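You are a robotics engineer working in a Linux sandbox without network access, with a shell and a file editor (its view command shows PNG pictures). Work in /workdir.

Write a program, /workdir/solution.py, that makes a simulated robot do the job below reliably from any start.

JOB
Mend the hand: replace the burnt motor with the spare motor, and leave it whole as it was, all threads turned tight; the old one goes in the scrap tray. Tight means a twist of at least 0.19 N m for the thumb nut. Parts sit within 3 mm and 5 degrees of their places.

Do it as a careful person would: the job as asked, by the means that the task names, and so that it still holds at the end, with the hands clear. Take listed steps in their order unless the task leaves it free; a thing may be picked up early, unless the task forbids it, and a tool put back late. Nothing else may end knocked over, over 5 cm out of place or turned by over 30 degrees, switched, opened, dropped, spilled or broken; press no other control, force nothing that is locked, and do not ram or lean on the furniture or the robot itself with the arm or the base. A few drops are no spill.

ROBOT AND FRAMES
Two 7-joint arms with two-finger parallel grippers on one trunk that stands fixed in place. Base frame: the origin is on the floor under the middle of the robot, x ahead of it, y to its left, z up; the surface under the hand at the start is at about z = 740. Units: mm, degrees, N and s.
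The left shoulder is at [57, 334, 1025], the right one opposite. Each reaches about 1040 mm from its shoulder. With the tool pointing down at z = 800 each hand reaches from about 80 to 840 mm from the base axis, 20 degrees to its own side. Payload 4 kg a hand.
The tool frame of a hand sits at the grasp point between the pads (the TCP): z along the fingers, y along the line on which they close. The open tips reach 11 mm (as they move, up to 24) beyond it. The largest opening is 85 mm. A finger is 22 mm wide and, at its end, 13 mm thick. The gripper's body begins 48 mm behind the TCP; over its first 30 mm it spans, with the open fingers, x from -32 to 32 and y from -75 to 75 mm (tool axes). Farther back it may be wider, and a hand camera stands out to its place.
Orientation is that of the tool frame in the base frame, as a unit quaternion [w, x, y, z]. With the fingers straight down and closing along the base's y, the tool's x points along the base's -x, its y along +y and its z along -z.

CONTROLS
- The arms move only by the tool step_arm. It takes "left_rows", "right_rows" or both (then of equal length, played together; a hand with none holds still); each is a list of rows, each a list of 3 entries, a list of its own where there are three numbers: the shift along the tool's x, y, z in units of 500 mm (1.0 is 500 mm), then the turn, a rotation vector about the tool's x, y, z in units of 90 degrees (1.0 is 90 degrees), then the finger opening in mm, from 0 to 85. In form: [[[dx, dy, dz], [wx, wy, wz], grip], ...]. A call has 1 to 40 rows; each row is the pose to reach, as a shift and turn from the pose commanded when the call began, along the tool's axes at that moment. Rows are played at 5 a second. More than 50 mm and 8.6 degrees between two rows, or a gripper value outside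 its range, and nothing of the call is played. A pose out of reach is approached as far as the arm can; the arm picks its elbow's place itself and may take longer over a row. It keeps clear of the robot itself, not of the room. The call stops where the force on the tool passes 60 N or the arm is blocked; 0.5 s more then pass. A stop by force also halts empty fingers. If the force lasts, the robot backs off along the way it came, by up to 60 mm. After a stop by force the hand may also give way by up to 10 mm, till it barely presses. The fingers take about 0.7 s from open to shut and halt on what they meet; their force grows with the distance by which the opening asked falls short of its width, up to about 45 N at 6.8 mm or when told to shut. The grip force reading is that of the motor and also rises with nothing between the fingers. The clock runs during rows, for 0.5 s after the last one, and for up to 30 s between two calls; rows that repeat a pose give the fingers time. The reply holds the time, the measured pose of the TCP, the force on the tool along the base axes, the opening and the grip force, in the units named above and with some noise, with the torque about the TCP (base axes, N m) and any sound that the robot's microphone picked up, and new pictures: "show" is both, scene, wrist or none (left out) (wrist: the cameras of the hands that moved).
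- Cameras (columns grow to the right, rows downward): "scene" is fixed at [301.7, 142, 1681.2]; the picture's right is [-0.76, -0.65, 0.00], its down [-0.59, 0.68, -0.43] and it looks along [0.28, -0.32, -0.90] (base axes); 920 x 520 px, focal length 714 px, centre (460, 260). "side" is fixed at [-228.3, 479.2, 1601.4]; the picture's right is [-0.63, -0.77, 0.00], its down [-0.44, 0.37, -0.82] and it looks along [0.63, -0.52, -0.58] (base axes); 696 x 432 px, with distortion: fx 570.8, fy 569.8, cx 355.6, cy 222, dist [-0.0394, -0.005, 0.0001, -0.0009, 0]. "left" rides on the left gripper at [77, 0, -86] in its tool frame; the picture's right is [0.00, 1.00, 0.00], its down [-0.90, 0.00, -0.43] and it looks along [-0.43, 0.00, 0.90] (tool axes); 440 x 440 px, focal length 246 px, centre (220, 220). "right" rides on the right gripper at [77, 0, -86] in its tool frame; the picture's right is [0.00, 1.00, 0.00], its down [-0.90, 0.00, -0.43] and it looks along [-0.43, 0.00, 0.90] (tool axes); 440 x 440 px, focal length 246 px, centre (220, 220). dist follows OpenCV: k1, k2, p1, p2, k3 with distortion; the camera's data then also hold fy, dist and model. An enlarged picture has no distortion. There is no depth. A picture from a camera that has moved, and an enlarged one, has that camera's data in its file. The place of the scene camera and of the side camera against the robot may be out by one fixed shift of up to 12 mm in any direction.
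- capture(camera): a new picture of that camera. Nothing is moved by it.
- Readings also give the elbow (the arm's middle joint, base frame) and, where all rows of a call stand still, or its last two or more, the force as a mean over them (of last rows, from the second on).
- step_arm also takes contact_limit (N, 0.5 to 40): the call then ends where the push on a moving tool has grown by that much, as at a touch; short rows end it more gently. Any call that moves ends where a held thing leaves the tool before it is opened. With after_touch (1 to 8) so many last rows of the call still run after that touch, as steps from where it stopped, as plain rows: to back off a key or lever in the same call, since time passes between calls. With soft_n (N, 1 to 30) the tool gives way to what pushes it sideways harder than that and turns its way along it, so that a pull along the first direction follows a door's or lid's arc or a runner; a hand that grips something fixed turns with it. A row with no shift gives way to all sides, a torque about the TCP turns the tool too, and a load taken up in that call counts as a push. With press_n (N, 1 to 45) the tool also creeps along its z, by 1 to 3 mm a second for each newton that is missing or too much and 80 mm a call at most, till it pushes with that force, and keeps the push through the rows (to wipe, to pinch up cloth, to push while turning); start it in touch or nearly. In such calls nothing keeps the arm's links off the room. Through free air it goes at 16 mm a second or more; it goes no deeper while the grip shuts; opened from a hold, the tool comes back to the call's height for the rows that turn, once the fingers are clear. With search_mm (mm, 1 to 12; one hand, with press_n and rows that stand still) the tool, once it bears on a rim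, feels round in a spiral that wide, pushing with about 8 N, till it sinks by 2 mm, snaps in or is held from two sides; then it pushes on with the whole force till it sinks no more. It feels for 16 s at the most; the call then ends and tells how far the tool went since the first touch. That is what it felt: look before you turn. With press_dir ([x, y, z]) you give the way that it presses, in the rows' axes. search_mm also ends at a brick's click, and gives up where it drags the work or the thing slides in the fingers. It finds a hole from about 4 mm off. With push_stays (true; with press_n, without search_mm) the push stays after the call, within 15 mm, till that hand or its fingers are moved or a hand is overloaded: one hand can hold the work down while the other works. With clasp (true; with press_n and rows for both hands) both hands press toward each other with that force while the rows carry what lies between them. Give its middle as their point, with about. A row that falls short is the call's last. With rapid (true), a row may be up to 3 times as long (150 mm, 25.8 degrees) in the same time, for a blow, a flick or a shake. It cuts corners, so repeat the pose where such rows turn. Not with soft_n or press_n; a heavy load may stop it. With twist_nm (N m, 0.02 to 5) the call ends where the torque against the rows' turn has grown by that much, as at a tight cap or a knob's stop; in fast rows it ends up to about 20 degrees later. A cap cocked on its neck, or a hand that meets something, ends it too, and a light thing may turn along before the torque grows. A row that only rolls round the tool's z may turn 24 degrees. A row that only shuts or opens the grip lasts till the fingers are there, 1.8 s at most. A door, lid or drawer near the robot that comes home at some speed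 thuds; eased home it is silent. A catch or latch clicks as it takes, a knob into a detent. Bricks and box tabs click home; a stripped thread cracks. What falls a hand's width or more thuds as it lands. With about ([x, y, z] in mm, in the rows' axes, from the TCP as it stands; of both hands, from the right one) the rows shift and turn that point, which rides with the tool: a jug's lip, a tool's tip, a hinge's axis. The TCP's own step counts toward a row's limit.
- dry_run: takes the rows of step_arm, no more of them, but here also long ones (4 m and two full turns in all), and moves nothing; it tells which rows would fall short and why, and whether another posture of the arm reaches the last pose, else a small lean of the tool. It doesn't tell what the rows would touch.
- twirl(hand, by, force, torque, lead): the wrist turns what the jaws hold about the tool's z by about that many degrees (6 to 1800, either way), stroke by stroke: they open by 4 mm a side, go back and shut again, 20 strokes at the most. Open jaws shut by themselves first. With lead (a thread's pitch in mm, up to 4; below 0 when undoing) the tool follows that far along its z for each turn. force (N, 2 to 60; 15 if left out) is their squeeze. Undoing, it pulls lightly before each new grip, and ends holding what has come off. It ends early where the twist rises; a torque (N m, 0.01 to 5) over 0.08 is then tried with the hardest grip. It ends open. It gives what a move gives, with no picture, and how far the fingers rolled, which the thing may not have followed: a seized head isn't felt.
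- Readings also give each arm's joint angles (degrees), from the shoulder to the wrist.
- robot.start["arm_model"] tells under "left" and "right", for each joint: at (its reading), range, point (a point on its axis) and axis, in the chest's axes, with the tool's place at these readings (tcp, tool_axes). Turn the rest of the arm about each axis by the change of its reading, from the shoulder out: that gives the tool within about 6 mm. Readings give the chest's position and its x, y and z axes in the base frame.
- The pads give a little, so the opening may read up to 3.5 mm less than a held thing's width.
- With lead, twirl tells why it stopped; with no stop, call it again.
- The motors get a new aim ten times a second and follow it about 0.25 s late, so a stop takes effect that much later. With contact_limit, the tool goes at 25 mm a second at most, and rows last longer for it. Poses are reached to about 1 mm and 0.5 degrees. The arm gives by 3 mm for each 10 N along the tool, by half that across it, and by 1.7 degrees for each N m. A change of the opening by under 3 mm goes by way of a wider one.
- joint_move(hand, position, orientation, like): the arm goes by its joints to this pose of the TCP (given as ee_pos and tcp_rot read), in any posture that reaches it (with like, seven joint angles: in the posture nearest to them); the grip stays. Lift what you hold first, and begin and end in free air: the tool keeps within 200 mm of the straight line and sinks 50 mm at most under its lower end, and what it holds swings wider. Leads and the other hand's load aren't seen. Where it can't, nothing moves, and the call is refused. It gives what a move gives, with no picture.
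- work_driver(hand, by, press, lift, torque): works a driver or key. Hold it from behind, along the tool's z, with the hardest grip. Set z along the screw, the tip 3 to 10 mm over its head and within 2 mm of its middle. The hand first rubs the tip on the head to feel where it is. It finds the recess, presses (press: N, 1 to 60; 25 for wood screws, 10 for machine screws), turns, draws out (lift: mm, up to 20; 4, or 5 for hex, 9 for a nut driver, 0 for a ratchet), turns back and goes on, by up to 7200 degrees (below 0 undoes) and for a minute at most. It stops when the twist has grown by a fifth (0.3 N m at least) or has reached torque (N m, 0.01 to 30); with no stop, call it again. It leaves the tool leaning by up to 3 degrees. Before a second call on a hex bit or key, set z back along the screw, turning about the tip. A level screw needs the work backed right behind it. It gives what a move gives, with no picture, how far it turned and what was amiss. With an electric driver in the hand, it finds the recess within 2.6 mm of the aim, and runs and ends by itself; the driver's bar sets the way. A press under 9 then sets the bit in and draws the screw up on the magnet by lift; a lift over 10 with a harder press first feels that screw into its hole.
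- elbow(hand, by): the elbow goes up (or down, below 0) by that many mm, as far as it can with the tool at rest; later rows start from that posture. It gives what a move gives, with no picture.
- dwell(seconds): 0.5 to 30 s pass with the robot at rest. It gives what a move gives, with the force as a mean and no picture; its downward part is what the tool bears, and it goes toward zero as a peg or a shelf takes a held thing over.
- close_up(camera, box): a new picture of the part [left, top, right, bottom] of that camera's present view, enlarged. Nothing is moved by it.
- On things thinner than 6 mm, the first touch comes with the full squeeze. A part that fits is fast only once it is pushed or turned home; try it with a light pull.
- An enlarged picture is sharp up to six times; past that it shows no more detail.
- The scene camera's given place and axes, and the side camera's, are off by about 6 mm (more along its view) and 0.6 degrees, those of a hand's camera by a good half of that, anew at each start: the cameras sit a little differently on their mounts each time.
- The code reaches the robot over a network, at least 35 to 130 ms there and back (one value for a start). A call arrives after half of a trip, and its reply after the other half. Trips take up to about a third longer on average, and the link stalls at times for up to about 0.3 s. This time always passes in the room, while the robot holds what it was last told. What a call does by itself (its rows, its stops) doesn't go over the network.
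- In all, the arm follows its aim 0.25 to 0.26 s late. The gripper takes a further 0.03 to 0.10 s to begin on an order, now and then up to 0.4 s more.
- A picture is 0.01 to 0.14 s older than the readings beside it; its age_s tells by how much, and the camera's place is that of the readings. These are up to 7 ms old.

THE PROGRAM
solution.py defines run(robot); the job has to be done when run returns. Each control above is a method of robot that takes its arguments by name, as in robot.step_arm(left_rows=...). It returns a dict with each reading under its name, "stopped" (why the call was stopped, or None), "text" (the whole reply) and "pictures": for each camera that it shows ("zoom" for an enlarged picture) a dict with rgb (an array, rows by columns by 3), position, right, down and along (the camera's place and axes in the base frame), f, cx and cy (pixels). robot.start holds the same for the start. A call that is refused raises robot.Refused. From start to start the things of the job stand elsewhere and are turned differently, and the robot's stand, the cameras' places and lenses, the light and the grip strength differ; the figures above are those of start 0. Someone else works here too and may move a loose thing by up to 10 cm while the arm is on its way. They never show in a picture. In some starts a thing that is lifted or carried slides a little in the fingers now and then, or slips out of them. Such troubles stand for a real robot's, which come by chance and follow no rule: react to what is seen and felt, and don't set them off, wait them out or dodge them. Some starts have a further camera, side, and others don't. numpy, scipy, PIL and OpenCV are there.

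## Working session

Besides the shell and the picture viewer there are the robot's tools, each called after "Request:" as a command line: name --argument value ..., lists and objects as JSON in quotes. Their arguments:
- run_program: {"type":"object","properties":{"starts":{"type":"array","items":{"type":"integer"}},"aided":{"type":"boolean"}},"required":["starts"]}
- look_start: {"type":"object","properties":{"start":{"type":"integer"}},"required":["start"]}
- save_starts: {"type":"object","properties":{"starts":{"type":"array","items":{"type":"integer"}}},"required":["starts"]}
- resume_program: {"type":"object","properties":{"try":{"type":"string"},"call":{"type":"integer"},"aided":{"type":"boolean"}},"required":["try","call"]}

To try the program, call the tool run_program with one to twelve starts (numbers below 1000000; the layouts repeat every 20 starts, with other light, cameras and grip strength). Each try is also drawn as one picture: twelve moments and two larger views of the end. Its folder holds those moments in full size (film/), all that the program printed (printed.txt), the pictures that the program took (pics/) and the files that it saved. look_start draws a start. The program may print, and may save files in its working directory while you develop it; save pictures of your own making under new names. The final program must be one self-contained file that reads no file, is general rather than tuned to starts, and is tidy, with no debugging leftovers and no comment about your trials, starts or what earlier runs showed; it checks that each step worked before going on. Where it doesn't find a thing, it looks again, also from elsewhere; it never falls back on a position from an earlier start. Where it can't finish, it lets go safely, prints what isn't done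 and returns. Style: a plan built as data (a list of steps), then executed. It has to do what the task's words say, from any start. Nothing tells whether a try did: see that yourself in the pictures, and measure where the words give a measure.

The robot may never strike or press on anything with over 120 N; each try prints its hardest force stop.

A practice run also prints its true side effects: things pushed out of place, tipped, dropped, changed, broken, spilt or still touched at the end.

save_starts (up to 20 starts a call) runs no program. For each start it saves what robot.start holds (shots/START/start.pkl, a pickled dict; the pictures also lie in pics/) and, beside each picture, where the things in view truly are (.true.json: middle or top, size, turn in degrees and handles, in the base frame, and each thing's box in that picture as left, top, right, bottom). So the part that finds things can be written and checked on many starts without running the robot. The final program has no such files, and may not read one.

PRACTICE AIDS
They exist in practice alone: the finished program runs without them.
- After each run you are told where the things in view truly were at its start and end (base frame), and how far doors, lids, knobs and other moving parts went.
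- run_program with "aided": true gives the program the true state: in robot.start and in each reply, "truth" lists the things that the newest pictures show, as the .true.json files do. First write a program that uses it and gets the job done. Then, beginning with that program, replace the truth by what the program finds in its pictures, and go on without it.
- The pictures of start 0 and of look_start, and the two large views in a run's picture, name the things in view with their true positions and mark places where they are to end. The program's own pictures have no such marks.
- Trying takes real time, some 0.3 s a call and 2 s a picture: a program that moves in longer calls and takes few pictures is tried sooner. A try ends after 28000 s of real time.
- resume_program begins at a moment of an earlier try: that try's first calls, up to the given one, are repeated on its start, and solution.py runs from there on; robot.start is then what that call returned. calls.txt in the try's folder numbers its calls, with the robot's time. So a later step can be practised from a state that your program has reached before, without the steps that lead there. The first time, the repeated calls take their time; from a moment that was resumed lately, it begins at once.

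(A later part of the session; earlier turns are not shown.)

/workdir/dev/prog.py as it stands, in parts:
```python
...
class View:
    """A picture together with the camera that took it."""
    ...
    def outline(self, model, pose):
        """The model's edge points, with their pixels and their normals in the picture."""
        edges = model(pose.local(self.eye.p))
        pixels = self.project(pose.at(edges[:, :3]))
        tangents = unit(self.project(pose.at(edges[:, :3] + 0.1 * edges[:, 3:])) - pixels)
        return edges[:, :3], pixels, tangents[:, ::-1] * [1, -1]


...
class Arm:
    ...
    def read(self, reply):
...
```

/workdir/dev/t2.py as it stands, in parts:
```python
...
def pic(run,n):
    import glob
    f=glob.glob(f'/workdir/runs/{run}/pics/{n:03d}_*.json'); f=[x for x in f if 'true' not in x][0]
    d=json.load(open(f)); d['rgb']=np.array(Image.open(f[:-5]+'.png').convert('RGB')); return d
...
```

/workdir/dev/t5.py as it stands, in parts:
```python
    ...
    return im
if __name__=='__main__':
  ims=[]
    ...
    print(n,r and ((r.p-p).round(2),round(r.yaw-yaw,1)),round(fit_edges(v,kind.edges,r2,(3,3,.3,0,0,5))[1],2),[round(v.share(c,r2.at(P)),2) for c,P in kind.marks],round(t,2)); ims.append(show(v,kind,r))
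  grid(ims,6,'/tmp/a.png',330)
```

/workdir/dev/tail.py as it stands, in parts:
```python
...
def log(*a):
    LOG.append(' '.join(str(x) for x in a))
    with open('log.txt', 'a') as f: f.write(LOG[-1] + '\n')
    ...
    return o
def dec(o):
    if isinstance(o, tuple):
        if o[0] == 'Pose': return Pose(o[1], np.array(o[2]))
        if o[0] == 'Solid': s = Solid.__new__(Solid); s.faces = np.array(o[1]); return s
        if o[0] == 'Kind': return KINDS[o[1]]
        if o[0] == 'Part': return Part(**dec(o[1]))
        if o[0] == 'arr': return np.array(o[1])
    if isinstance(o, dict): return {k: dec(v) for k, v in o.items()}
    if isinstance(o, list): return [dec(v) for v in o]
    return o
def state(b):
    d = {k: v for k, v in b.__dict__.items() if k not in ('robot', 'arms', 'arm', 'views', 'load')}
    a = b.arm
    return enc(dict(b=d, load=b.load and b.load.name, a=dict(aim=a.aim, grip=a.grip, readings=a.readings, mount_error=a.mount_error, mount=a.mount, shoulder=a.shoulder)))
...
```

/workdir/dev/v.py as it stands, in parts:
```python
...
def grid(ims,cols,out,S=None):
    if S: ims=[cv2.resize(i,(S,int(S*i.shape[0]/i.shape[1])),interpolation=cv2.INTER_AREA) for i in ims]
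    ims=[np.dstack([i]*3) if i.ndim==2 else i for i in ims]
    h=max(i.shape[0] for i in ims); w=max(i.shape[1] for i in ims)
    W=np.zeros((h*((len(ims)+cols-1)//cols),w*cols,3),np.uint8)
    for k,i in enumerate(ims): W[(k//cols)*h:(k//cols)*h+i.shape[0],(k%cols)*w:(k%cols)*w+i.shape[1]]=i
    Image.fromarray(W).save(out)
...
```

```bash
cd /workdir/runs; sed -n '1,62p' 010_start14/log.txt | cut -c1-200; echo ...; sed -n '/===== 7/,/===== 13/p' 010_start14/log.txt | grep -v 'travel [0-9]' | cut -c1-330
```

```text
===== 0 survey the bench after call 0
1 3.0 survey/step_aside 10 [329.5, -487.2, 1129.8] y-40.1 l0.2 q 170.7 F [-0.2, -0.4, -0.1] T 0.0 w 85.3 0.0 
2 4.8 survey/lookouts/travel 6 [459.8, 103.0, 1076.3] y29.9 l0.3 q 112.6 F [0.6, 1.0, -0.2] T 0.01 w 85.0 0.1 
3 survey/lookouts/picture capture
4 8.4 survey/lookouts/travel 15 [459.6, 104.4, 1074.3] y140.2 l0.4 q 9.4 F [-0.4, 0.0, -0.3] T 0.0 w 85.0 0.1 
5 survey/lookouts/picture capture
6 12.3 survey/lookouts/travel 15 [459.9, 103.6, 1074.8] y-110.0 l0.2 q -94.7 F [0.8, -0.6, -0.5] T -0.01 w 85.0 0.1 
7 survey/lookouts/picture capture
>>> done: survey the bench
===== 1 calibrate the hand camera after call 7
8 15.0 calibrate/travel 4 [490.7, 58.6, 974.4] y-110.0 l0.3 q -95.2 F [-0.5, 0.5, -0.4] T -0.02 w 85.0 0.0 
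9 calibrate/close_up close_up
   match brass guess ([490.3, 9.7, 831.0], 0.0, 0.0) -> ([492.2, 6.8, 829.5], -0.0, 0.0) 0.94
10 calibrate/close_up close_up
   match brass guess ([490.2, 106.3, 831.0], 0.0, 0.0) -> ([491.6, 103.8, 829.6], -0.0, 0.0) 0.95
11 17.2 calibrate/travel 5 [474.5, 42.2, 903.6] y-91.7 l20.1 q -107.6 F [0.3, 0.3, 0.8] T -0.03 w 85.0 0.0 
12 calibrate/close_up close_up
   match brass guess ([491.9, 5.5, 827.6], 0.0, 0.0) -> ([492.7, 6.1, 828.5], -0.0, 0.0) 0.88
13 calibrate/close_up close_up
   match brass guess ([491.3, 103.5, 827.6], 0.0, 0.0) -> ([492.2, 104.0, 829.1], -0.0, 0.0) 0.91
14 19.1 calibrate/travel 4 [491.2, 80.7, 885.8] y-100.2 l0.2 q -98.9 F [-0.5, 0.8, 0.5] T -0.03 w 85.0 0.0 
15 calibrate/close_up close_up
   match brass guess ([491.6, 7.5, 828.1], 0.0, 0.0) -> ([490.8, 8.4, 828.3], -0.0, 0.0) 0.86
16 calibrate/close_up close_up
   match brass guess ([491.0, 105.5, 828.1], 0.0, 0.0) -> ([490.5, 106.3, 829.1], 0.0, 0.0) 0.92
17 22.4 calibrate/travel 11 [489.4, 55.5, 889.4] y179.9 l0.2 q -33.5 F [0.1, 0.5, 1.2] T -0.03 w 85.0 0.1 
18 calibrate/close_up close_up
   match brass guess ([489.1, 6.7, 830.7], 0.0, 0.0) -> ([489.4, 9.1, 831.4], -0.0, 0.0) 0.98
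19 calibrate/close_up close_up
   match brass guess ([488.6, 104.7, 830.7], 0.0, 0.0) -> ([489.3, 106.1, 832.1], 0.0, 0.0) 0.96
20 25.8 calibrate/travel 11 [490.0, 31.7, 887.9] y100.2 l0.2 q 32.2 F [0.0, 0.0, -0.5] T -0.02 w 85.0 0.0 
21 calibrate/close_up close_up
   match brass guess ([490.3, 7.8, 829.6], 0.0, 0.0) -> ([490.7, 6.7, 832.3], 0.0, 0.0) 0.92
22 calibrate/close_up close_up
   match brass guess ([489.7, 105.8, 829.6], 0.0, 0.0) -> ([489.8, 106.0, 829.3], 0.0, 0.0) 0.9
23 27.8 calibrate/travel 5 [466.2, 96.1, 901.9] y87.7 l25.4 q 34.5 F [0.2, -0.3, -0.4] T 0.02 w 85.0 0.0 
24 calibrate/close_up close_up
   match brass guess ([490.4, 7.7, 829.6], 0.0, 0.0) -> ([489.7, 8.1, 833.0], -0.0, 0.0) 0.97
25 calibrate/close_up close_up
   match brass guess ([489.7, 105.8, 829.6], 0.0, 0.0) -> ([489.9, 104.9, 830.9], -0.0, 0.0) 0.99
26 30.9 calibrate/travel 10 [478.5, 65.1, 897.0] y21.1 l15.1 q 92.7 F [-0.4, -0.5, -0.5] T 0.02 w 85.0 0.0 
27 calibrate/close_up close_up
   match brass guess ([490.1, 7.7, 830.5], 0.0, 0.0) -> ([489.7, 8.0, 830.9], -0.0, 0.0) 0.95
28 calibrate/close_up close_up
   match brass guess ([489.9, 105.7, 830.5], 0.0, 0.0) -> ([489.9, 105.7, 830.5], -0.0, 0.0) 0.88
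>>> done: calibrate the hand camera
===== 2 tell the parts after call 28
29 32.8 take_stock/look_at/travel 4 [527.4, 79.5, 915.0] y29.9 l0.2 q 98.6 F [-0.1, -0.1, -0.1] T -0.01 w 85.0 0.0 
30 take_stock/close_up close_up
31 35.4 take_stock/search/views/look_at/travel 7 [402.2, 264.2, 935.5] y29.9 l0.3 q 116.4 F [-1.7, -0.5, 0.8] T 0.01 w 85.0 0.0 
32 take_stock/search/views/picture capture
33 36.9 take_stock/search/inspect/look_at/travel 3 [402.2, 261.0, 873.9] y29.8 l0.2 q 108.8 F [-0.1, -0.4, -0.1] T -0.02 w 85.0 0.1 
34 take_stock/search/inspect/close_up close_up
   match blue guess ([361.7, 237.4, 739.5], -49.1, 0.0) -> ([361.3, 237.0, 739.6], -43.8, 0.0) 0.91
>>> done: tell the parts
hand ([490.0, 56.7, 739.5], -89.9, 0.0) err [-1.02, 0.27, -3.9, 0.03, -0.29, -0.02] tray ([373.4, 57.3, 739.5], 0.4, 0.0)
===== 3 take off the first nut after call 34
35 38.6 set_aside/take_off/take/travel 1 [402.4, 261.2, 887.5] y29.8 l0.1 q 110.5 F [-0.4, 0.1, 0.3] T -0.02 w 85.0 0.2 
36 41.0 set_aside/take_off/take/travel 8 [489.6, 105.1, 888.2] y-29.8 l0.2 q 147.3 F [0.3, 0.0, 0.3] T 0.03 w 28.3 0.0 
37 42.0 set_aside/take_off/take/travel 2 [489.2, 105.2, 877.9] y-29.8 l0.2 q 146.7 F [0.3, -0.4, -0.2] T -0.02 w 28.3 0.1 
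38 set_aside/take_off/take/see/close_up close_up
   match brass guess ([489.9, 105.7, 830.5], -89.9, 0.0) -> ([490.2, 105.9, 830.6], -89.9, 0.0) 0.93
...
===== 7 put the burnt motor in the scrap tray after call 168
172 scrap/take_off/take/see/close_up close_up
   match brown guess ([466.0, 63.7, 773.5], -89.9, 0.0) -> ([466.2, 63.6, 773.5], -89.9, 0.0) 0.82
173 324.3 scrap/take_off/take/creep 10 [465.9, 63.1, 820.5] y-90.0 l0.2 q -80.5 F [0.2, 0.3, -0.8] T 0.03 w 25.9 0.0 
174 325.3 scrap/take_off/take/jaws 1 [465.9, 63.1, 820.6] y-90.0 l0.2 q -80.5 F [-0.2, 0.4, 0.1] T -0.02 w 17.9 39.2 
175 327.1 scrap/take_off/lift/move 6 [465.9, 62.1, 842.3] y-90.1 l0.2 q -82.1 F [0.5, 0.6, -1.0] T 0.01 w 17.9 38.7 
178 scrap/picture capture
180 scrap/set_down/see_hold/close_up close_up
   match brown guess ([372.1, 57.0, 799.7], -100.0, 0.2) -> ([372.1, 55.5, 798.0], -99.8, 0.3) 0.75
   hold [0.5, 0.0, 47.1] -> [-0.9, 0.3, 48.8] turn [0.1, -0.1, -0.2]
181 336.7 scrap/set_down/creep 20 [373.5, 60.0, 790.8] y-100.0 l0.3 q -70.2 F [-0.3, 0.1, 0.4] T 0.01 w 17.9 38.6 stopped in row 20 : TOUCH; the commanded pose now lies on the row's line, as far along as the tool got
182 337.7 scrap/release/jaws 1 [373.5, 60.0, 790.8] y-100.0 l0.3 q -70.2 F [-0.3, -0.7, -0.1] T 0.0 w 32.2 0.1 
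183 339.7 scrap/release/move 7 [373.6, 60.0, 825.0] y-100.0 l0.3 q -73.8 F [0.3, -0.6, 0.1] T 0.01 w 32.2 0.0 
185 scrap/close_up close_up
>>> done: put the burnt motor in the scrap tray
===== 8 fit the spare motor after call 185
187 fit/fetch/take/see/close_up close_up
   match blue guess ([361.3, 237.0, 739.6], -43.8, 0.0) -> ([361.5, 237.5, 739.5], -43.7, 0.0) 0.8
188 346.9 fit/fetch/take/creep 11 [361.5, 237.3, 786.2] y-43.5 l0.1 q -85.1 F [-0.2, 0.0, -0.2] T 0.0 w 33.5 0.0 
189 348.1 fit/fetch/take/jaws 1 [361.6, 237.4, 786.2] y-43.5 l0.1 q -85.1 F [-0.4, 0.0, 0.0] T 0.01 w 18.1 39.1 
190 350.4 fit/fetch/lift/move 9 [361.7, 236.8, 821.3] y-43.5 l0.1 q -90.9 F [-0.9, -0.9, -0.7] T -0.03 w 18.1 39.1 
194 fit/insert/set_down/see_hold/close_up close_up
   match blue guess ([464.7, 63.3, 797.9], -89.7, 0.3) -> ([464.6, 61.6, 796.3], -89.7, 0.6) 0.75
   hold [0.2, -0.0, 46.7] -> [-1.5, -0.1, 48.3] turn [-0.0, -0.4, 0.1]
195 359.5 fit/insert/set_down/creep 21 [465.7, 63.6, 825.8] y-89.8 l0.3 q -81.9 F [0.8, -1.6, -0.8] T -0.01 w 18.1 38.6 stopped in row 17 : TOUCH; the commanded pose now lies on the row's line, as far along as the tool got
196 367.1 fit/insert 2 [466.5, 63.9, 820.2] y-90.2 l0.5 q -81.5 F [0.3, -1.3, -0.8] T 0.02 w 18.1 38.4 the left tool went since the first touch: [0.8, -0.1, 0.1] | stopped in row 2 : it sank and bears again, or is held from two sides; the commanded pose is now the measured one
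197 368.0 fit/release/jaws 1 [466.5, 64.0, 820.2] y-90.2 l0.5 q -81.5 F [0.7, -0.9, -0.1] T -0.02 w 26.1 0.1 
198 370.0 fit/release/move 7 [467.3, 62.8, 855.5] y-90.3 l0.5 q -84.0 F [-1.0, -0.9, 0.1] T 0.01 w 26.1 0.0 
199 fit/see/close_up close_up
   match blue guess ([466.0, 63.7, 773.5], -89.9, 0.0) -> ([466.3, 64.0, 773.4], -90.4, 0.0) 0.69
>>> done: fit the spare motor
===== 9 fit the gear after call 199
203 fit/fetch/take/see/close_up close_up
   match orange guess ([379.3, -128.1, 739.5], -147.5, 0.0) -> ([379.0, -127.9, 739.5], -147.5, 0.0) 1.0
204 379.3 fit/fetch/take/creep 14 [380.2, -127.4, 764.2] y-147.4 l0.2 q -56.5 F [0.0, 0.0, -0.4] T -0.01 w 40.9 0.0 
205 380.5 fit/fetch/take/jaws 1 [379.9, -127.8, 765.6] y-147.8 l0.3 q -56.1 F [0.6, -0.8, 1.4] T 0.03 w 24.0 38.4 
206 384.1 fit/fetch/lift/move 15 [379.7, -127.0, 821.1] y-147.8 l0.3 q -58.1 F [0.5, 0.5, -0.1] T 0.01 w 24.0 38.6 
210 fit/insert/set_down/see_hold/close_up close_up
   match orange guess ([465.9, 55.7, 830.3], -87.2, 0.1) -> ([465.8, 56.3, 830.2], -86.4, 0.4) 0.93
   hold [-0.8, -0.0, 26.1] -> [-0.3, -0.1, 26.2] turn [0.0, 0.3, -0.8]
211 393.4 fit/insert/set_down/creep 17 [466.7, 55.7, 837.6] y-88.2 l0.5 q -85.2 F [-0.7, 0.0, 0.2] T -0.04 w 24.0 38.8 stopped in row 17 : TOUCH; the commanded pose now lies on the row's line, as far along as the tool got
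212 394.4 fit/release/jaws 1 [466.7, 55.7, 837.6] y-88.2 l0.5 q -85.2 F [-1.0, -0.2, 0.5] T 0.01 w 32.0 0.0 
213 395.8 fit/release/move 4 [466.5, 55.6, 857.9] y-88.2 l0.5 q -86.6 F [0.3, 0.1, -0.1] T 0.0 w 32.0 0.1 
214 fit/see/close_up close_up
   match orange guess ([466.3, 55.0, 811.4], -87.4, 0.0) -> ([466.7, 55.2, 811.4], -87.4, 0.0) 0.97
>>> done: fit the gear
===== 10 fit the guard after call 214
218 fit/fetch/take/see/close_up close_up
   match black guess ([485.6, 307.7, 739.5], -89.8, 0.0) -> ([484.9, 307.2, 739.1], -89.6, 0.0) 0.59
219 406.1 fit/fetch/take/creep 14 [484.9, 307.7, 769.0] y-89.8 l0.3 q -44.5 F [-1.2, -0.5, 0.3] T 0.01 w 30.2 0.0 
220 407.1 fit/fetch/take/jaws 1 [484.9, 307.7, 769.0] y-89.8 l0.3 q -44.5 F [-1.3, -0.2, 0.1] T -0.01 w 14.0 38.7 
221 410.3 fit/fetch/lift/move 13 [485.5, 307.7, 820.9] y-89.8 l0.3 q -49.3 F [0.6, -0.8, -1.0] T -0.01 w 14.0 38.9 
225 fit/insert/set_down/see_hold/close_up close_up
   match black guess ([490.2, 56.8, 850.2], -89.8, 0.0) -> ([490.1, 56.9, 850.1], -89.8, 0.4) 0.6
   hold [-0.6, 0.0, 29.9] -> [-0.5, -0.1, 30.0] turn [0.1, 0.3, -0.1]
226 420.1 fit/insert/set_down/creep 21 [490.8, 58.0, 856.7] y-89.9 l0.3 q -85.2 F [-0.6, -1.1, -0.2] T -0.02 w 14.0 38.6 stopped in row 20 : TOUCH; the commanded pose now lies on the row's line, as far along as the tool got
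227 421.0 fit/release/jaws 1 [490.9, 58.0, 856.7] y-89.9 l0.3 q -85.2 F [0.5, -0.3, 0.4] T 0.01 w 22.2 0.0 
228 422.9 fit/release/move 6 [491.4, 57.9, 882.9] y-89.9 l0.4 q -86.8 F [-0.1, -0.2, -0.7] T 0.0 w 22.2 0.1 
229 fit/see/close_up close_up
   match black guess ([490.0, 56.7, 826.5], -89.9, 0.0) -> ([490.9, 57.0, 826.3], -89.7, 0.0) 0.59
>>> done: fit the guard
===== 11 put on the first nut after call 229
232 screw_on/fetch/take/see/close_up close_up
   match brass guess ([619.7, 230.8, 739.5], -86.7, 0.0) -> ([619.2, 231.5, 739.6], -86.7, 0.0) 0.89
233 431.1 screw_on/fetch/take/creep 15 [619.2, 231.7, 767.1] y-56.8 l0.3 q -95.2 F [0.3, -0.7, -0.3] T 0.05 w 38.8 0.0 
234 432.0 screw_on/fetch/take/jaws 1 [619.2, 231.7, 767.0] y-56.8 l0.3 q -95.2 F [-0.1, -0.4, -0.5] T -0.02 w 22.9 38.9 
235 435.4 screw_on/fetch/lift/move 14 [619.5, 231.1, 822.1] y-56.8 l0.3 q -97.7 F [0.3, 0.1, -1.0] T 0.0 w 22.9 38.4 
239 screw_on/insert/set_down/see_hold/close_up close_up
   match brass guess ([491.4, 105.1, 853.1], -50.0, 0.3) -> ([491.4, 105.0, 853.2], -50.0, 0.6) 0.93
   hold [-0.1, -0.0, 27.4] -> [-0.1, -0.2, 27.3] turn [0.2, -0.2, -0.0]
240 443.5 screw_on/insert/set_down/creep 14 [490.0, 105.8, 864.1] y-20.0 l0.3 q -142.0 F [-0.2, 0.4, 0.1] T 0.02 w 22.9 39.2 stopped in row 13 : TOUCH; the commanded pose now lies on the row's line, as far along as the tool got
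241 448.5 screw_on 21 [490.0, 105.8, 863.6] y172.3 l0.3 q -0.5 F [0.1, 3.0, 4.1] T -0.03 w 22.4 38.5 
242 452.4 screw_on 16 [489.8, 105.7, 863.1] y43.7 l0.3 q 104.7 F [-2.0, 2.8, 1.7] T -0.01 w 22.4 39.1 
243 453.9 screw_on/holds_fast/move 4 [489.7, 105.8, 863.1] y43.7 l0.2 q 104.6 F [-1.0, 1.9, -0.1] T -0.03 w 22.4 39.2 stopped in row 4 : TOUCH; the commanded pose now lies on the row's line, as far along as the tool got
>>> done: put on the first nut
===== 12 tighten the first nut after call 243
244 455.2 tighten/regrip_nut/move 1 [489.4, 104.3, 863.0] y43.7 l0.2 q 104.4 F [-0.2, -0.3, -0.1] T 0.03 w 28.2 0.1 
245 459.7 tighten/regrip_nut/roll 12 [490.5, 104.6, 862.5] y-48.8 l0.3 q -110.8 F [-0.3, 0.6, -0.9] T 0.02 w 28.2 0.0 
246 460.6 tighten/jaws 1 [490.8, 105.2, 862.4] y-48.7 l0.3 q -110.8 F [3.0, 1.6, -0.4] T -0.02 w 23.2 18.8 
247 464.4 tighten/roll 11 [490.4, 106.6, 861.3] y62.2 l0.2 q 49.2 F [-4.3, 2.6, 1.3] T -0.05 w 23.2 18.1 
248 466.2 tighten/regrip_nut/move 1 [490.6, 106.6, 861.4] y61.8 l0.5 q 49.5 F [-0.1, -0.9, 0.0] T 0.01 w 28.4 0.0 
249 469.8 tighten/regrip_nut/roll 10 [490.4, 104.1, 861.5] y-84.9 l0.3 q -79.2 F [-0.4, 0.0, -0.1] T 0.0 w 28.4 0.0 
250 470.7 tighten/jaws 1 [490.2, 104.5, 861.4] y-84.9 l0.3 q -79.2 F [-0.3, 0.1, 0.1] T 0.01 w 22.9 17.4 
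251 474.1 tighten/roll 10 [490.5, 106.7, 860.7] y57.4 l0.3 q 54.4 F [-1.0, 3.4, 0.0] T 0.03 w 22.3 15.9 
252 475.1 tighten/regrip_nut/move 1 [490.2, 105.3, 861.9] y57.9 l0.3 q 53.9 F [-0.6, -0.7, 0.3] T 0.0 w 28.9 0.0 
253 478.6 tighten/regrip_nut/roll 10 [489.5, 105.1, 860.8] y-85.2 l0.4 q -78.1 F [0.3, 0.5, -0.3] T 0.0 w 28.9 0.1 
254 479.6 tighten/jaws 1 [490.2, 104.8, 861.1] y-85.2 l0.5 q -78.1 F [1.0, -2.0, 1.1] T 0.03 w 22.4 15.3 
255 483.0 tighten/roll 10 [490.7, 106.9, 860.5] y58.4 l0.3 q 54.1 F [-1.7, 2.6, -0.9] T 0.02 w 22.4 15.4 
256 484.0 tighten/regrip_nut/move 1 [490.2, 105.6, 860.8] y58.2 l0.3 q 54.1 F [0.6, 0.6, -0.2] T -0.03 w 28.7 0.0 
257 487.4 tighten/regrip_nut/roll 10 [490.4, 104.5, 860.7] y-84.2 l0.4 q -79.4 F [0.9, 0.7, 0.1] T 0.01 w 28.7 0.2 
258 488.4 tighten/jaws 1 [490.1, 104.9, 861.0] y-84.6 l0.2 q -79.1 F [0.6, -0.2, -0.1] T -0.02 w 22.2 15.4 
259 491.9 tighten/roll 10 [490.6, 106.7, 860.5] y58.2 l0.3 q 52.3 F [-3.1, 3.8, 0.4] T 0.02 w 22.2 15.3 
260 493.2 tighten/regrip_nut/move 1 [490.7, 106.7, 860.6] y58.2 l0.5 q 52.4 F [0.9, -0.4, 0.0] T 0.02 w 28.6 0.0 
261 496.8 tighten/regrip_nut/roll 10 [490.3, 104.5, 859.5] y-85.8 l0.1 q -80.2 F [-0.9, 0.0, -1.3] T -0.02 w 28.6 0.0 
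262 497.7 tighten/jaws 1 [490.3, 104.8, 859.5] y-86.3 l0.2 q -79.8 F [0.4, -0.2, -0.2] T 0.0 w 22.2 15.3 
263 501.1 tighten/roll 10 [490.6, 106.7, 859.1] y55.9 l0.1 q 53.2 F [-4.7, 3.9, 0.3] T 0.01 w 22.2 14.5 
264 502.9 tighten/regrip_nut/move 1 [490.9, 106.6, 859.3] y55.7 l0.2 q 53.5 F [0.0, -1.2, 0.7] T 0.01 w 28.5 0.0 
265 506.5 tighten/regrip_nut/roll 10 [490.0, 104.7, 859.4] y-87.6 l0.3 q -79.0 F [0.3, -0.2, 0.6] T 0.0 w 28.5 0.0 
266 507.5 tighten/jaws 1 [489.9, 104.8, 859.4] y-87.6 l0.3 q -79.1 F [0.6, -0.3, 0.4] T 0.0 w 22.4 14.9 
267 510.9 tighten/roll 10 [490.5, 106.9, 858.6] y55.2 l0.3 q 54.6 F [-3.0, 4.5, -1.1] T -0.03 w 22.4 15.6 
268 512.7 tighten/regrip_nut/move 1 [490.6, 106.9, 858.7] y54.8 l0.4 q 55.0 F [0.4, 0.3, -0.9] T -0.02 w 28.8 0.1 
269 516.3 tighten/regrip_nut/roll 10 [490.5, 105.2, 859.0] y-86.3 l0.3 q -79.1 F [-0.6, 0.0, -0.1] T -0.03 w 28.8 0.1 
270 517.2 tighten/jaws 1 [490.1, 105.2, 859.2] y-86.3 l0.3 q -79.1 F [0.6, 0.0, -0.2] T -0.02 w 22.1 14.8 
271 520.6 tighten/roll 10 [490.5, 106.5, 858.3] y56.1 l0.1 q 53.1 F [-4.1, 1.6, 0.1] T 0.03 w 22.1 14.5 
272 522.0 tighten/regrip_nut/move 1 [490.7, 106.5, 858.4] y56.2 l0.1 q 53.1 F [-0.3, 1.0, 0.0] T 0.02 w 28.8 0.0 
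273 525.6 tighten/regrip_nut/roll 10 [490.3, 104.5, 858.2] y-87.4 l0.4 q -78.8 F [0.4, 0.2, 0.1] T -0.03 w 28.8 0.0 
274 526.5 tighten/jaws 1 [490.2, 104.8, 858.0] y-87.4 l0.3 q -78.7 F [-0.1, -0.2, -0.5] T -0.02 w 22.5 15.3 
275 529.9 tighten/roll 10 [490.6, 106.7, 857.3] y55.7 l0.1 q 53.6 F [-1.4, 1.5, 0.2] T -0.05 w 22.5 14.6 
276 530.8 tighten/regrip_nut/move 1 [490.3, 104.9, 857.9] y55.7 l0.5 q 53.9 F [0.1, -0.1, -0.9] T 0.01 w 28.8 0.1 
277 534.2 tighten/regrip_nut/roll 10 [489.7, 104.9, 857.9] y-87.2 l0.3 q -78.9 F [0.6, 0.4, -0.4] T 0.02 w 28.8 0.0 
278 535.2 tighten/jaws 1 [490.0, 104.7, 858.1] y-87.2 l0.3 q -78.9 F [-0.3, 0.0, 0.8] T 0.04 w 22.6 15.1 
279 537.4 tighten/roll 10 [490.5, 105.8, 857.2] y156.3 l0.1 q -17.8 F [1.3, -1.5, 0.8] T -0.15 w 22.6 15.6 stopped in row 7 : the torque grew by the amount asked; the commanded pose is now the measured one
280 538.7 tighten/regrip_nut/move 1 [488.6, 106.0, 857.7] y156.5 l0.4 q -18.1 F [-1.0, -0.5, -0.5] T -0.01 w 29.0 0.0 
281 539.5 tighten/regrip_nut/roll 1 [488.2, 106.1, 857.6] y170.9 l0.5 q -26.4 F [-0.6, -0.6, -0.2] T -0.01 w 29.0 0.0 
282 540.4 tighten/jaws 1 [488.3, 105.9, 858.2] y171.2 l0.5 q -26.5 F [-0.6, -0.6, 1.8] T 0.0 w 23.2 38.3 
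283 548.4 tighten/roll 38 [488.7, 106.5, 858.1] y147.4 l0.4 q -6.7 F [-1.4, 1.4, 1.5] T -0.07 w 22.5 38.9 stopped in row 25 : the torque grew by the amount asked; the commanded pose is now the measured one
284 549.4 tighten/release/jaws 1 [488.7, 106.5, 858.1] y147.4 l0.4 q -6.7 F [-0.2, 0.1, 0.7] T -0.02 w 28.4 0.2 
285 551.0 tighten/release/move 5 [488.3, 105.7, 879.4] y147.5 l0.2 q -6.2 F [-0.2, -0.2, -1.4] T 0.0 w 28.4 0.0 
>>> done: tighten the first nut
===== 13 put on the second nut after call 285
```

View /workdir/runs/010_start14/film.png

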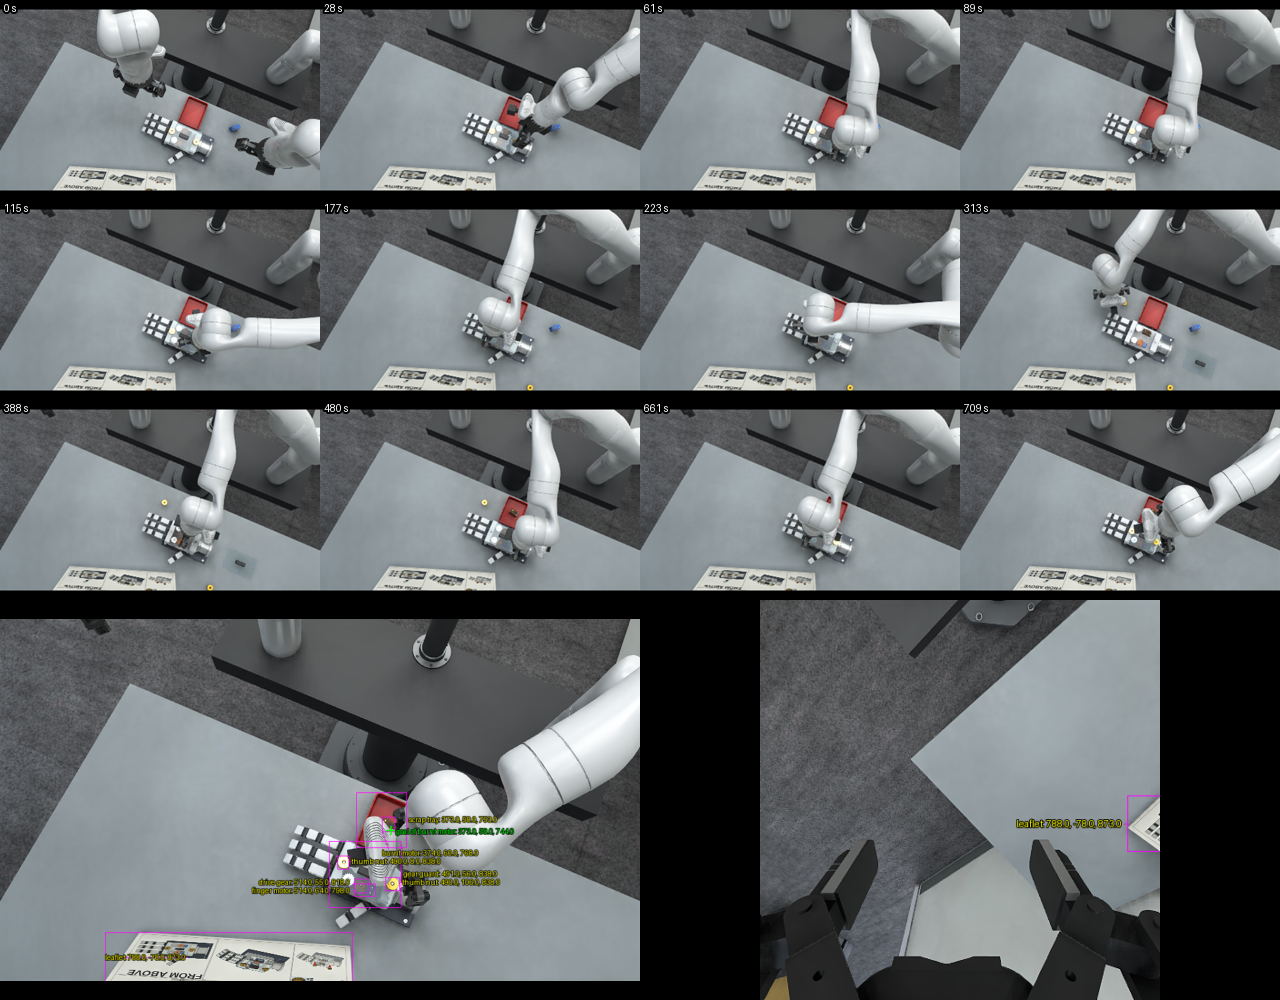

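```bash
cd /workdir/runs; sed -n '/===== 11/,$p' 010_start0/log.txt | grep -v 'travel [0-9]' | cut -c1-220 | sed -n '6,16p'; sed -n '/===== 13/,$p' 010_start5/log.txt | grep -v 'travel [0-9]' | cut -c1-220 | sed -n '9,14p'; grep -h -B1 '   hold' 010_start{0,5,14}/log.txt | grep -v '^--' | paste - - | awk '{print $2,$15,$16,$17,$18,$19,$20,$21,$22,$23,$24,$25,$26,$27,$28,$29}'; grep -h -A2 'insert/set_down/creep' 010_start{0,5}/log.txt | grep insert | cut -c1-260; cd ../dev; cat > fits.py <<'E'
import sys,pickle,glob,json
exec(open('/workdir/dev/prog.py').read()); from v import *
src=open('/workdir/dev/tail.py').read(); exec(src[src.index('KINDS ='):src.index('LOG =')]); exec(src[src.index('def dec('):src.index('def state(')])
def getview(run,n,eye=None):
    f=[x for x in glob.glob(f'/workdir/runs/{run}/pics/{n:03d}_*.json') if 'true' not in x][0]
    d=json.load(open(f)); d['rgb']=np.array(Image.open(f[:-5]+'.png').convert('RGB')); v=View(d)
    if eye: v.eye=eye
    return v
def fits(run): return [(n,dec(k),dec(g),reach,sp,dec(r),dec(e)) for n,k,g,reach,sp,r,e in pickle.load(open(f'/workdir/runs/{run}/dev.pkl','rb'))['fits']]
def show(v,kind,pose,col=(0,255,0),im=None):
    im=v.rgb.astype(np.uint8) if im is None else im
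    if pose:
        for u in v.outline(kind.edges,pose)[1]: cv2.circle(im,tuple(int(x*16) for x in u),18,col,-1,cv2.LINE_AA,4)
    return im
if __name__=='__main__':
    ims=[]
    for a in sys.argv[1:]:
        run,ns=a.split(':'); F=fits(run)
        for n in map(int,ns.split(',')):
            f=[x for x in F if x[0]==n]
            if not f: im=getview(run,n).rgb.astype(np.uint8)
            else:
                n,k,g,reach,sp,r,e=f[-1]; v=getview(run,n,e); im=show(v,k,r or g[0],(0,255,0) if r else (255,0,0))
            cv2.putText(im,f'{run[9:]}:{n}',(4,16),0,.55,(255,255,0),1); ims.append(im)
    grid(ims,min(len(ims),4 if len(ims)<9 else 6),'/tmp/a.png',440 if len(ims)<9 else 320)
E
grep -h -A1 -E 'check_and_clear/see' ../runs/010_start14/log.txt | head -6; grep -h 'fit/insert/set_down/see_hold' ../runs/010_start{0,5}/log.txt
```

```text
247 492.6 screw_on/fetch/lift/move 14 [465.8, 143.1, 821.6] y79.7 l0.2 q 76.5 F [0.2, 0.7, -0.3] T -0.02 w 23.2 45.3 
252 screw_on/insert/set_down/see_hold/close_up close_up
   match brass guess ([590.4, 105.3, 851.6], -169.9, 0.2) -> ([590.0, 106.1, 852.1], -169.9, 1.1) 0.95
   hold [0.5, 0.0, 27.5] -> [1.4, 0.3, 27.0] turn [0.8, 0.6, -0.0]
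253 506.1 screw_on/insert/set_down/creep 14 [591.1, 104.8, 870.6] y-49.9 l1.0 q -123.2 F [-0.2, 0.2, 0.7] T -0.01 w 23.2 44.8 stopped in row 10 : TOUCH; the commanded pose now lies on the row's line, as far along as the 
254 508.9 screw_on/insert 2 [590.4, 105.1, 863.9] y-49.9 l0.6 q -123.0 F [-0.3, -0.2, 0.4] T 0.0 w 23.2 44.9 the left tool went since the first touch: [-0.4, 0.3, -6.4] | stopped in row 2 : it sank and bears again, or is
255 514.0 screw_on 21 [589.5, 107.0, 863.2] y141.9 l0.8 q 23.8 F [-0.4, 0.7, 3.8] T 0.01 w 23.0 44.5 
256 517.4 screw_on 13 [590.8, 106.1, 862.8] y38.3 l0.7 q 110.8 F [-2.2, 1.0, 4.5] T -0.02 w 23.0 44.8 
257 519.1 screw_on/holds_fast/move 4 [590.8, 106.2, 862.9] y38.5 l0.8 q 110.6 F [-0.5, 0.2, -2.1] T -0.01 w 23.0 44.4 
>>> trouble (put on the first nut): the thread hasn't taken the first nut
258 520.3 withdraw/move 6 [590.9, 106.2, 863.0] y38.6 l0.7 q 110.5 F [-0.5, -0.3, -1.8] T -0.01 w 22.2 44.5 stopped in row 3 : TOUCH; the commanded pose now lies on the row's line, as far along as the tool got
   hold [-0.0, 0.0, 27.9] -> [0.1, 0.2, 27.3] turn [0.0, 0.2, 0.0]
297 637.0 screw_on/insert/set_down/creep 14 [689.9, 108.2, 864.4] y-50.3 l0.1 q -140.1 F [-0.6, 0.2, 0.2] T 0.0 w 22.6 53.7 stopped in row 14 : TOUCH; the commanded pose now lies on the row's line, as far along as the to
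298 642.1 screw_on 21 [690.1, 107.8, 864.0] y141.9 l0.3 q 15.9 F [0.4, 0.6, 3.4] T 0.01 w 22.6 53.2 
299 645.9 screw_on 15 [689.6, 108.0, 863.5] y21.6 l0.3 q 128.3 F [0.8, -0.3, 4.6] T 0.01 w 22.6 53.8 
300 647.3 screw_on/holds_fast/move 4 [689.6, 108.0, 863.5] y21.6 l0.3 q 128.3 F [2.5, -1.8, -1.3] T -0.03 w 22.6 53.7 
>>> trouble (put on the second nut): the thread hasn't taken the second nut
brass 0.92 hold [0.0, 0.0, 27.0] -> [0.9, 0.4, 26.5] turn [0.0, -0.0, 0.0]  
brass 0.94 hold [0.0, 0.0, 27.0] -> [1.3, 0.1, 27.1] turn [-0.0, -0.1, -0.0]  
black 0.63 hold [-0.8, -0.0, 31.4] -> [-0.8, 0.3, 32.0] turn [-0.1, -0.1, -0.2]  
orange 0.93 hold [-0.1, 0.0, 25.5] -> [-0.7, -0.4, 25.6] turn [-0.1, -0.1, -0.4]  
brown 0.66 hold [-0.8, -0.0, 47.4] -> [-2.4, 0.0, 49.1] turn [0.0, 0.4, -0.2]  
blue 0.64 hold [-6.2, 0.0, 45.9] -> [-8.9, -0.3, 45.7] turn [0.1, -3.8, -0.1]  
blue 0.72 hold [0.3, -0.0, 47.6] -> [-2.4, -0.3, 50.1] turn [-0.0, -0.6, -0.2]  
orange 0.94 hold [0.2, 0.0, 26.0] -> [-0.6, -0.2, 26.4] turn [0.1, -0.0, -1.2]  
black 0.62 hold [-0.5, 0.0, 31.1] -> [-0.1, -0.4, 31.6] turn [0.2, -0.6, -0.1]  
brass 0.95 hold [0.5, 0.0, 27.5] -> [1.4, 0.3, 27.0] turn [0.8, 0.6, -0.0]  
brass 0.9 hold [0.0, 0.0, 27.0] -> [-0.4, 0.0, 27.4] turn [-0.0, -1.3, -0.0]  
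brass 0.9 hold [0.0, 0.0, 27.0] -> [-0.1, 0.2, 26.4] turn [0.0, -0.8, 0.0]  
black 0.57 hold [0.5, -0.0, 30.2] -> [1.0, 0.3, 30.1] turn [0.0, 0.4, 0.1]  
orange 0.93 hold [0.5, -0.0, 25.3] -> [-0.0, -0.0, 25.5] turn [0.0, -0.0, -0.4]  
brown 0.7 hold [0.3, 0.0, 47.3] -> [3.4, -0.3, 48.5] turn [-0.0, 6.7, -0.0]  
blue 0.7 hold [-4.7, 0.0, 47.5] -> [-6.2, -0.1, 49.5] turn [-0.1, 0.3, 0.1]  
blue 0.61 hold [-0.3, -0.0, 46.6] -> [-2.9, -0.1, 48.4] turn [-0.1, -0.9, -0.2]  
orange 0.95 hold [-0.9, -0.0, 25.5] -> [-0.6, 0.1, 25.5] turn [-0.1, 0.1, -0.5]  
black 0.64 hold [0.6, 0.0, 30.9] -> [0.5, 0.3, 31.0] turn [0.2, -0.1, 0.1]  
brass 0.97 hold [-1.0, 0.0, 26.9] -> [-0.9, 0.0, 26.7] turn [0.4, -0.0, -0.0]  
brass 0.88 hold [-0.0, 0.0, 27.9] -> [0.1, 0.2, 27.3] turn [0.0, 0.2, 0.0]  
brass 0.86 hold [0.0, 0.0, 27.0] -> [-0.5, 0.1, 26.5] turn [0.0, -0.1, 0.0]  
brass 0.99 hold [0.0, 0.0, 27.0] -> [-0.1, 0.3, 26.7] turn [0.0, -0.3, 0.0]  
black 0.64 hold [-0.2, 0.0, 30.0] -> [0.2, 0.3, 30.3] turn [0.0, 0.4, -0.1]  
orange 0.93 hold [-0.1, -0.0, 25.8] -> [-0.0, 0.4, 26.0] turn [0.0, 0.6, -0.1]  
brown 0.75 hold [0.5, 0.0, 47.1] -> [-0.9, 0.3, 48.8] turn [0.1, -0.1, -0.2]  
blue 0.75 hold [0.2, -0.0, 46.7] -> [-1.5, -0.1, 48.3] turn [-0.0, -0.4, 0.1]  
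orange 0.93 hold [-0.8, -0.0, 26.1] -> [-0.3, -0.1, 26.2] turn [0.0, 0.3, -0.8]  
black 0.6 hold [-0.6, 0.0, 29.9] -> [-0.5, -0.1, 30.0] turn [0.1, 0.3, -0.1]  
brass 0.93 hold [-0.1, -0.0, 27.4] -> [-0.1, -0.2, 27.3] turn [0.2, -0.2, -0.0]  
brass 0.96 hold [-0.2, -0.0, 26.8] -> [-0.8, 0.0, 26.0] turn [0.0, 0.2, -0.0]  
207 415.8 fit/insert/set_down/creep 21 [566.7, 62.3, 836.6] y90.1 l0.6 q 66.3 F [-0.2, 1.1, 1.0] T 0.02 w 17.9 44.6 stopped in row 13 : TOUCH; the commanded pose now lies on the row's line, as far along as the tool got
208 421.1 fit/insert 2 [566.0, 63.2, 821.0] y89.8 l0.2 q 65.7 F [0.4, 0.5, 0.2] T 0.03 w 17.9 45.3 the left tool went since the first touch: [-0.7, 0.3, -15.4] | stopped in row 2 : it sank and bears again, or is held from two sides; the commanded pose is now t
223 449.1 fit/insert/set_down/creep 17 [565.7, 53.8, 837.2] y91.8 l0.3 q 62.8 F [-0.3, 0.8, 0.2] T -0.01 w 24.2 44.8 stopped in row 17 : TOUCH; the commanded pose now lies on the row's line, as far along as the tool got
238 477.3 fit/insert/set_down/creep 21 [590.8, 57.2, 858.1] y89.8 l0.5 q 65.7 F [-0.4, -0.2, 2.3] T 0.01 w 14.0 44.4 stopped in row 21 : TOUCH; the commanded pose now lies on the row's line, as far along as the tool got
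253 506.1 screw_on/insert/set_down/creep 14 [591.1, 104.8, 870.6] y-49.9 l1.0 q -123.2 F [-0.2, 0.2, 0.7] T -0.01 w 23.2 44.8 stopped in row 10 : TOUCH; the commanded pose now lies on the row's line, as far along as the tool got
254 508.9 screw_on/insert 2 [590.4, 105.1, 863.9] y-49.9 l0.6 q -123.0 F [-0.3, -0.2, 0.4] T 0.0 w 23.2 44.9 the left tool went since the first touch: [-0.4, 0.3, -6.4] | stopped in row 2 : it sank and bears again, or is held from two sides; the commanded pose
198 410.9 fit/insert/set_down/creep 21 [666.2, 161.1, 835.5] y89.7 l1.1 q 95.5 F [-0.1, -0.7, 0.9] T 0.01 w 18.0 53.7 stopped in row 12 : TOUCH; the commanded pose now lies on the row's line, as far along as the tool got
199 415.9 fit/insert 2 [666.2, 163.5, 820.1] y89.8 l0.5 q 95.2 F [-0.4, 0.5, 1.0] T 0.02 w 18.0 54.1 the left tool went since the first touch: [0.0, 2.3, -15.6] | stopped in row 2 : it sank and bears again, or is held from two sides; the commanded pose is now 
214 442.3 fit/insert/set_down/creep 17 [666.2, 153.6, 836.8] y91.8 l0.2 q 91.5 F [0.2, 0.5, 0.1] T -0.02 w 24.1 54.4 stopped in row 17 : TOUCH; the commanded pose now lies on the row's line, as far along as the tool got
229 469.0 fit/insert/set_down/creep 21 [690.7, 158.2, 857.1] y89.8 l0.2 q 91.1 F [-0.3, -1.1, -0.5] T 0.02 w 13.8 54.0 stopped in row 21 : TOUCH; the commanded pose now lies on the row's line, as far along as the tool got
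244 500.1 screw_on/insert/set_down/creep 14 [689.0, 205.9, 863.7] y-10.4 l0.5 q -151.0 F [0.1, -0.1, 0.0] T 0.0 w 23.2 53.5 stopped in row 14 : TOUCH; the commanded pose now lies on the row's line, as far along as the tool got
297 637.0 screw_on/insert/set_down/creep 14 [689.9, 108.2, 864.4] y-50.3 l0.1 q -140.1 F [-0.6, 0.2, 0.2] T 0.0 w 22.6 53.7 stopped in row 14 : TOUCH; the commanded pose now lies on the row's line, as far along as the tool got
344 check_and_clear/see/close_up close_up
   match brass guess ([489.9, 105.7, 830.5], -89.9, 0.0) -> ([490.2, 105.3, 830.6], -89.9, 0.0) 0.89
345 check_and_clear/see/close_up close_up
   match brass guess ([490.1, 7.7, 830.5], -89.9, 0.0) -> None None
346 check_and_clear/see/close_up close_up
   match black guess ([490.0, 56.7, 826.5], -89.9, 0.0) -> ([491.1, 56.0, 826.2], -89.8, 0.0) 0.69
206 fit/insert/set_down/see_hold/close_up close_up
222 fit/insert/set_down/see_hold/close_up close_up
237 fit/insert/set_down/see_hold/close_up close_up
197 fit/insert/set_down/see_hold/close_up close_up
213 fit/insert/set_down/see_hold/close_up close_up
228 fit/insert/set_down/see_hold/close_up close_up
```

```bash
cd /workdir/dev; grep 'scrap/set_down/see_hold' ../runs/010_start5/log.txt; python3 fits.py 010_start0:206,237,252 010_start5:197,228 010_start14:194,180,345
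```

```text
170 scrap/set_down/see_hold/close_up close_upTraceback (most recent call last):
  File "/workdir/dev/fits.py", line 23, in <module>
    n,k,g,reach,sp,r,e=f[-1]; v=getview(run,n,e); im=show(v,k,r or g[0],(0,255,0) if r else (255,0,0))
                                ~~~~~~~^^^^^^^^^
  File "/workdir/dev/fits.py", line 5, in getview
    f=[x for x in glob.glob(f'/workdir/runs/{run}/pics/{n:03d}_*.json') if 'true' not in x][0]
      ~~~~~~~~~~~~~~~~~~~~~~~~~~~~~~~~~~~~~~~~~~~~~~~~~~~~~~~~~~~~~~~~~~~~~~~~~~~~~~~~~~~~~^^^
IndexError: list index out of range
```

View /tmp/a.png

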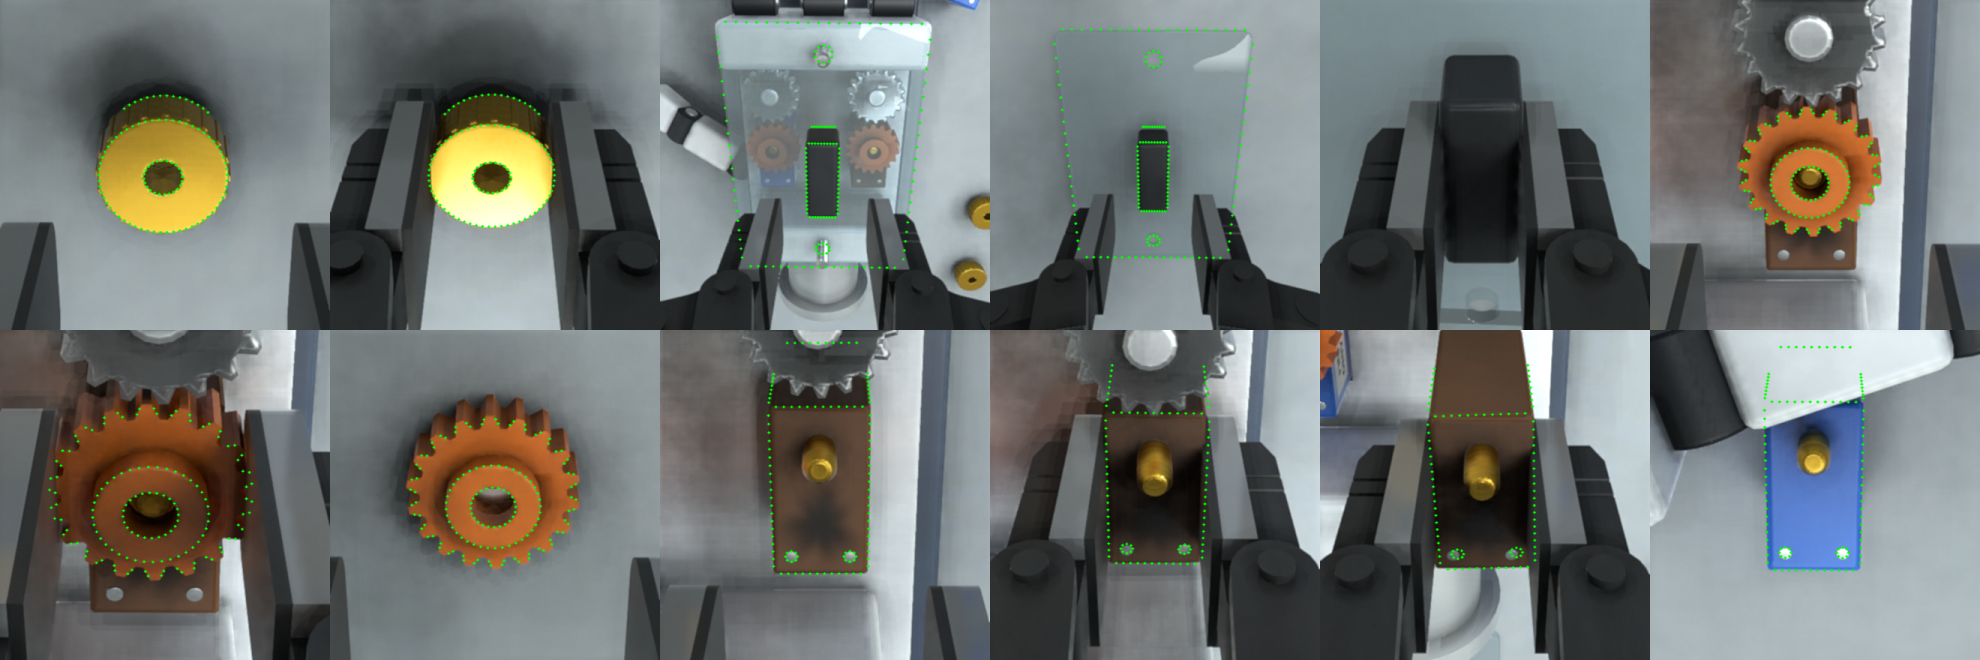

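```bash
cd /workdir/runs; ls 010_start0/pics | grep png | tr '\n' ' '; echo; grep -E 'close_up|capture' 010_start0/calls.txt | awk '{print $1}' | tr '\n' ' '; echo;  grep -E 'close_up$|capture$' 010_start0/log.txt | awk '{print $1}' | tr '\n' ' '
```

```text
000_left.png 000_right.png 000_scene.png 000_side.png 003_left.png 006_left.png 008_left.png 011_zoom.png 012_zoom.png 014_zoom.png 015_zoom.png 017_zoom.png 018_zoom.png 021_zoom.png 022_zoom.png 024_zoom.png 025_zoom.png 028_zoom.png 029_zoom.png 031_zoom.png 032_zoom.png 035_zoom.png 037_left.png 039_zoom.png 044_zoom.png 105_zoom.png 110_zoom.png 116_zoom.png 170_zoom.png 175_zoom.png 178_zoom.png 186_zoom.png 190_zoom.png 194_zoom.png 202_zoom.png 206_zoom.png 211_zoom.png 217_left.png 219_zoom.png 225_zoom.png 227_zoom.png 233_zoom.png 239_zoom.png 246_zoom.png 252_zoom.png 256_zoom.png 264_zoom.png 268_zoom.png 272_zoom.png 280_zoom.png 284_zoom.png 287_zoom.png 296_zoom.png 307_zoom.png 315_zoom.png 324_zoom.png 332_zoom.png 
3 5 7 9 10 12 13 15 16 18 19 21 22 24 25 27 28 30 32 34 38 82 86 91 136 140 143 150 154 158 165 169 173 179 181 186 188 194 199 206 211 215 222 226 230 237 241 244 252 262 270 278 286 
3 5 7 9 10 12 13 15 16 18 19 21 22 24 25 27 28 30 32 34 38 82 86 91 136 140 143 150 154 158 165 169 173 179 181 186 188 194 199 206 211 215 222 226 230 237 241 244 252 262 270 278 286 
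```

```bash
cd /workdir/dev; python3 - <<'E'
s=open('fits.py').read()
s=s.replace("""    f=[x for x in glob.glob(f'/workdir/runs/{run}/pics/{n:03d}_*.json') if 'true' not in x][0]
""","""    ns=[int(l.split()[0]) for l in open(f'/workdir/runs/{run}/log.txt') if l.strip().endswith(('close_up','capture'))]
    fs=sorted((x for x in glob.glob(f'/workdir/runs/{run}/pics/*.json') if 'true' not in x),key=lambda x:int(x.split('/')[-1].split('_')[0]))
    f=fs[ns.index(n)-len(ns)]
""")
open('fits.py','w').write(s)
E
python3 fits.py 010_start0:206,237,252 010_start5:197,170 010_start14:194,180,345
```

```text
(no output)
```

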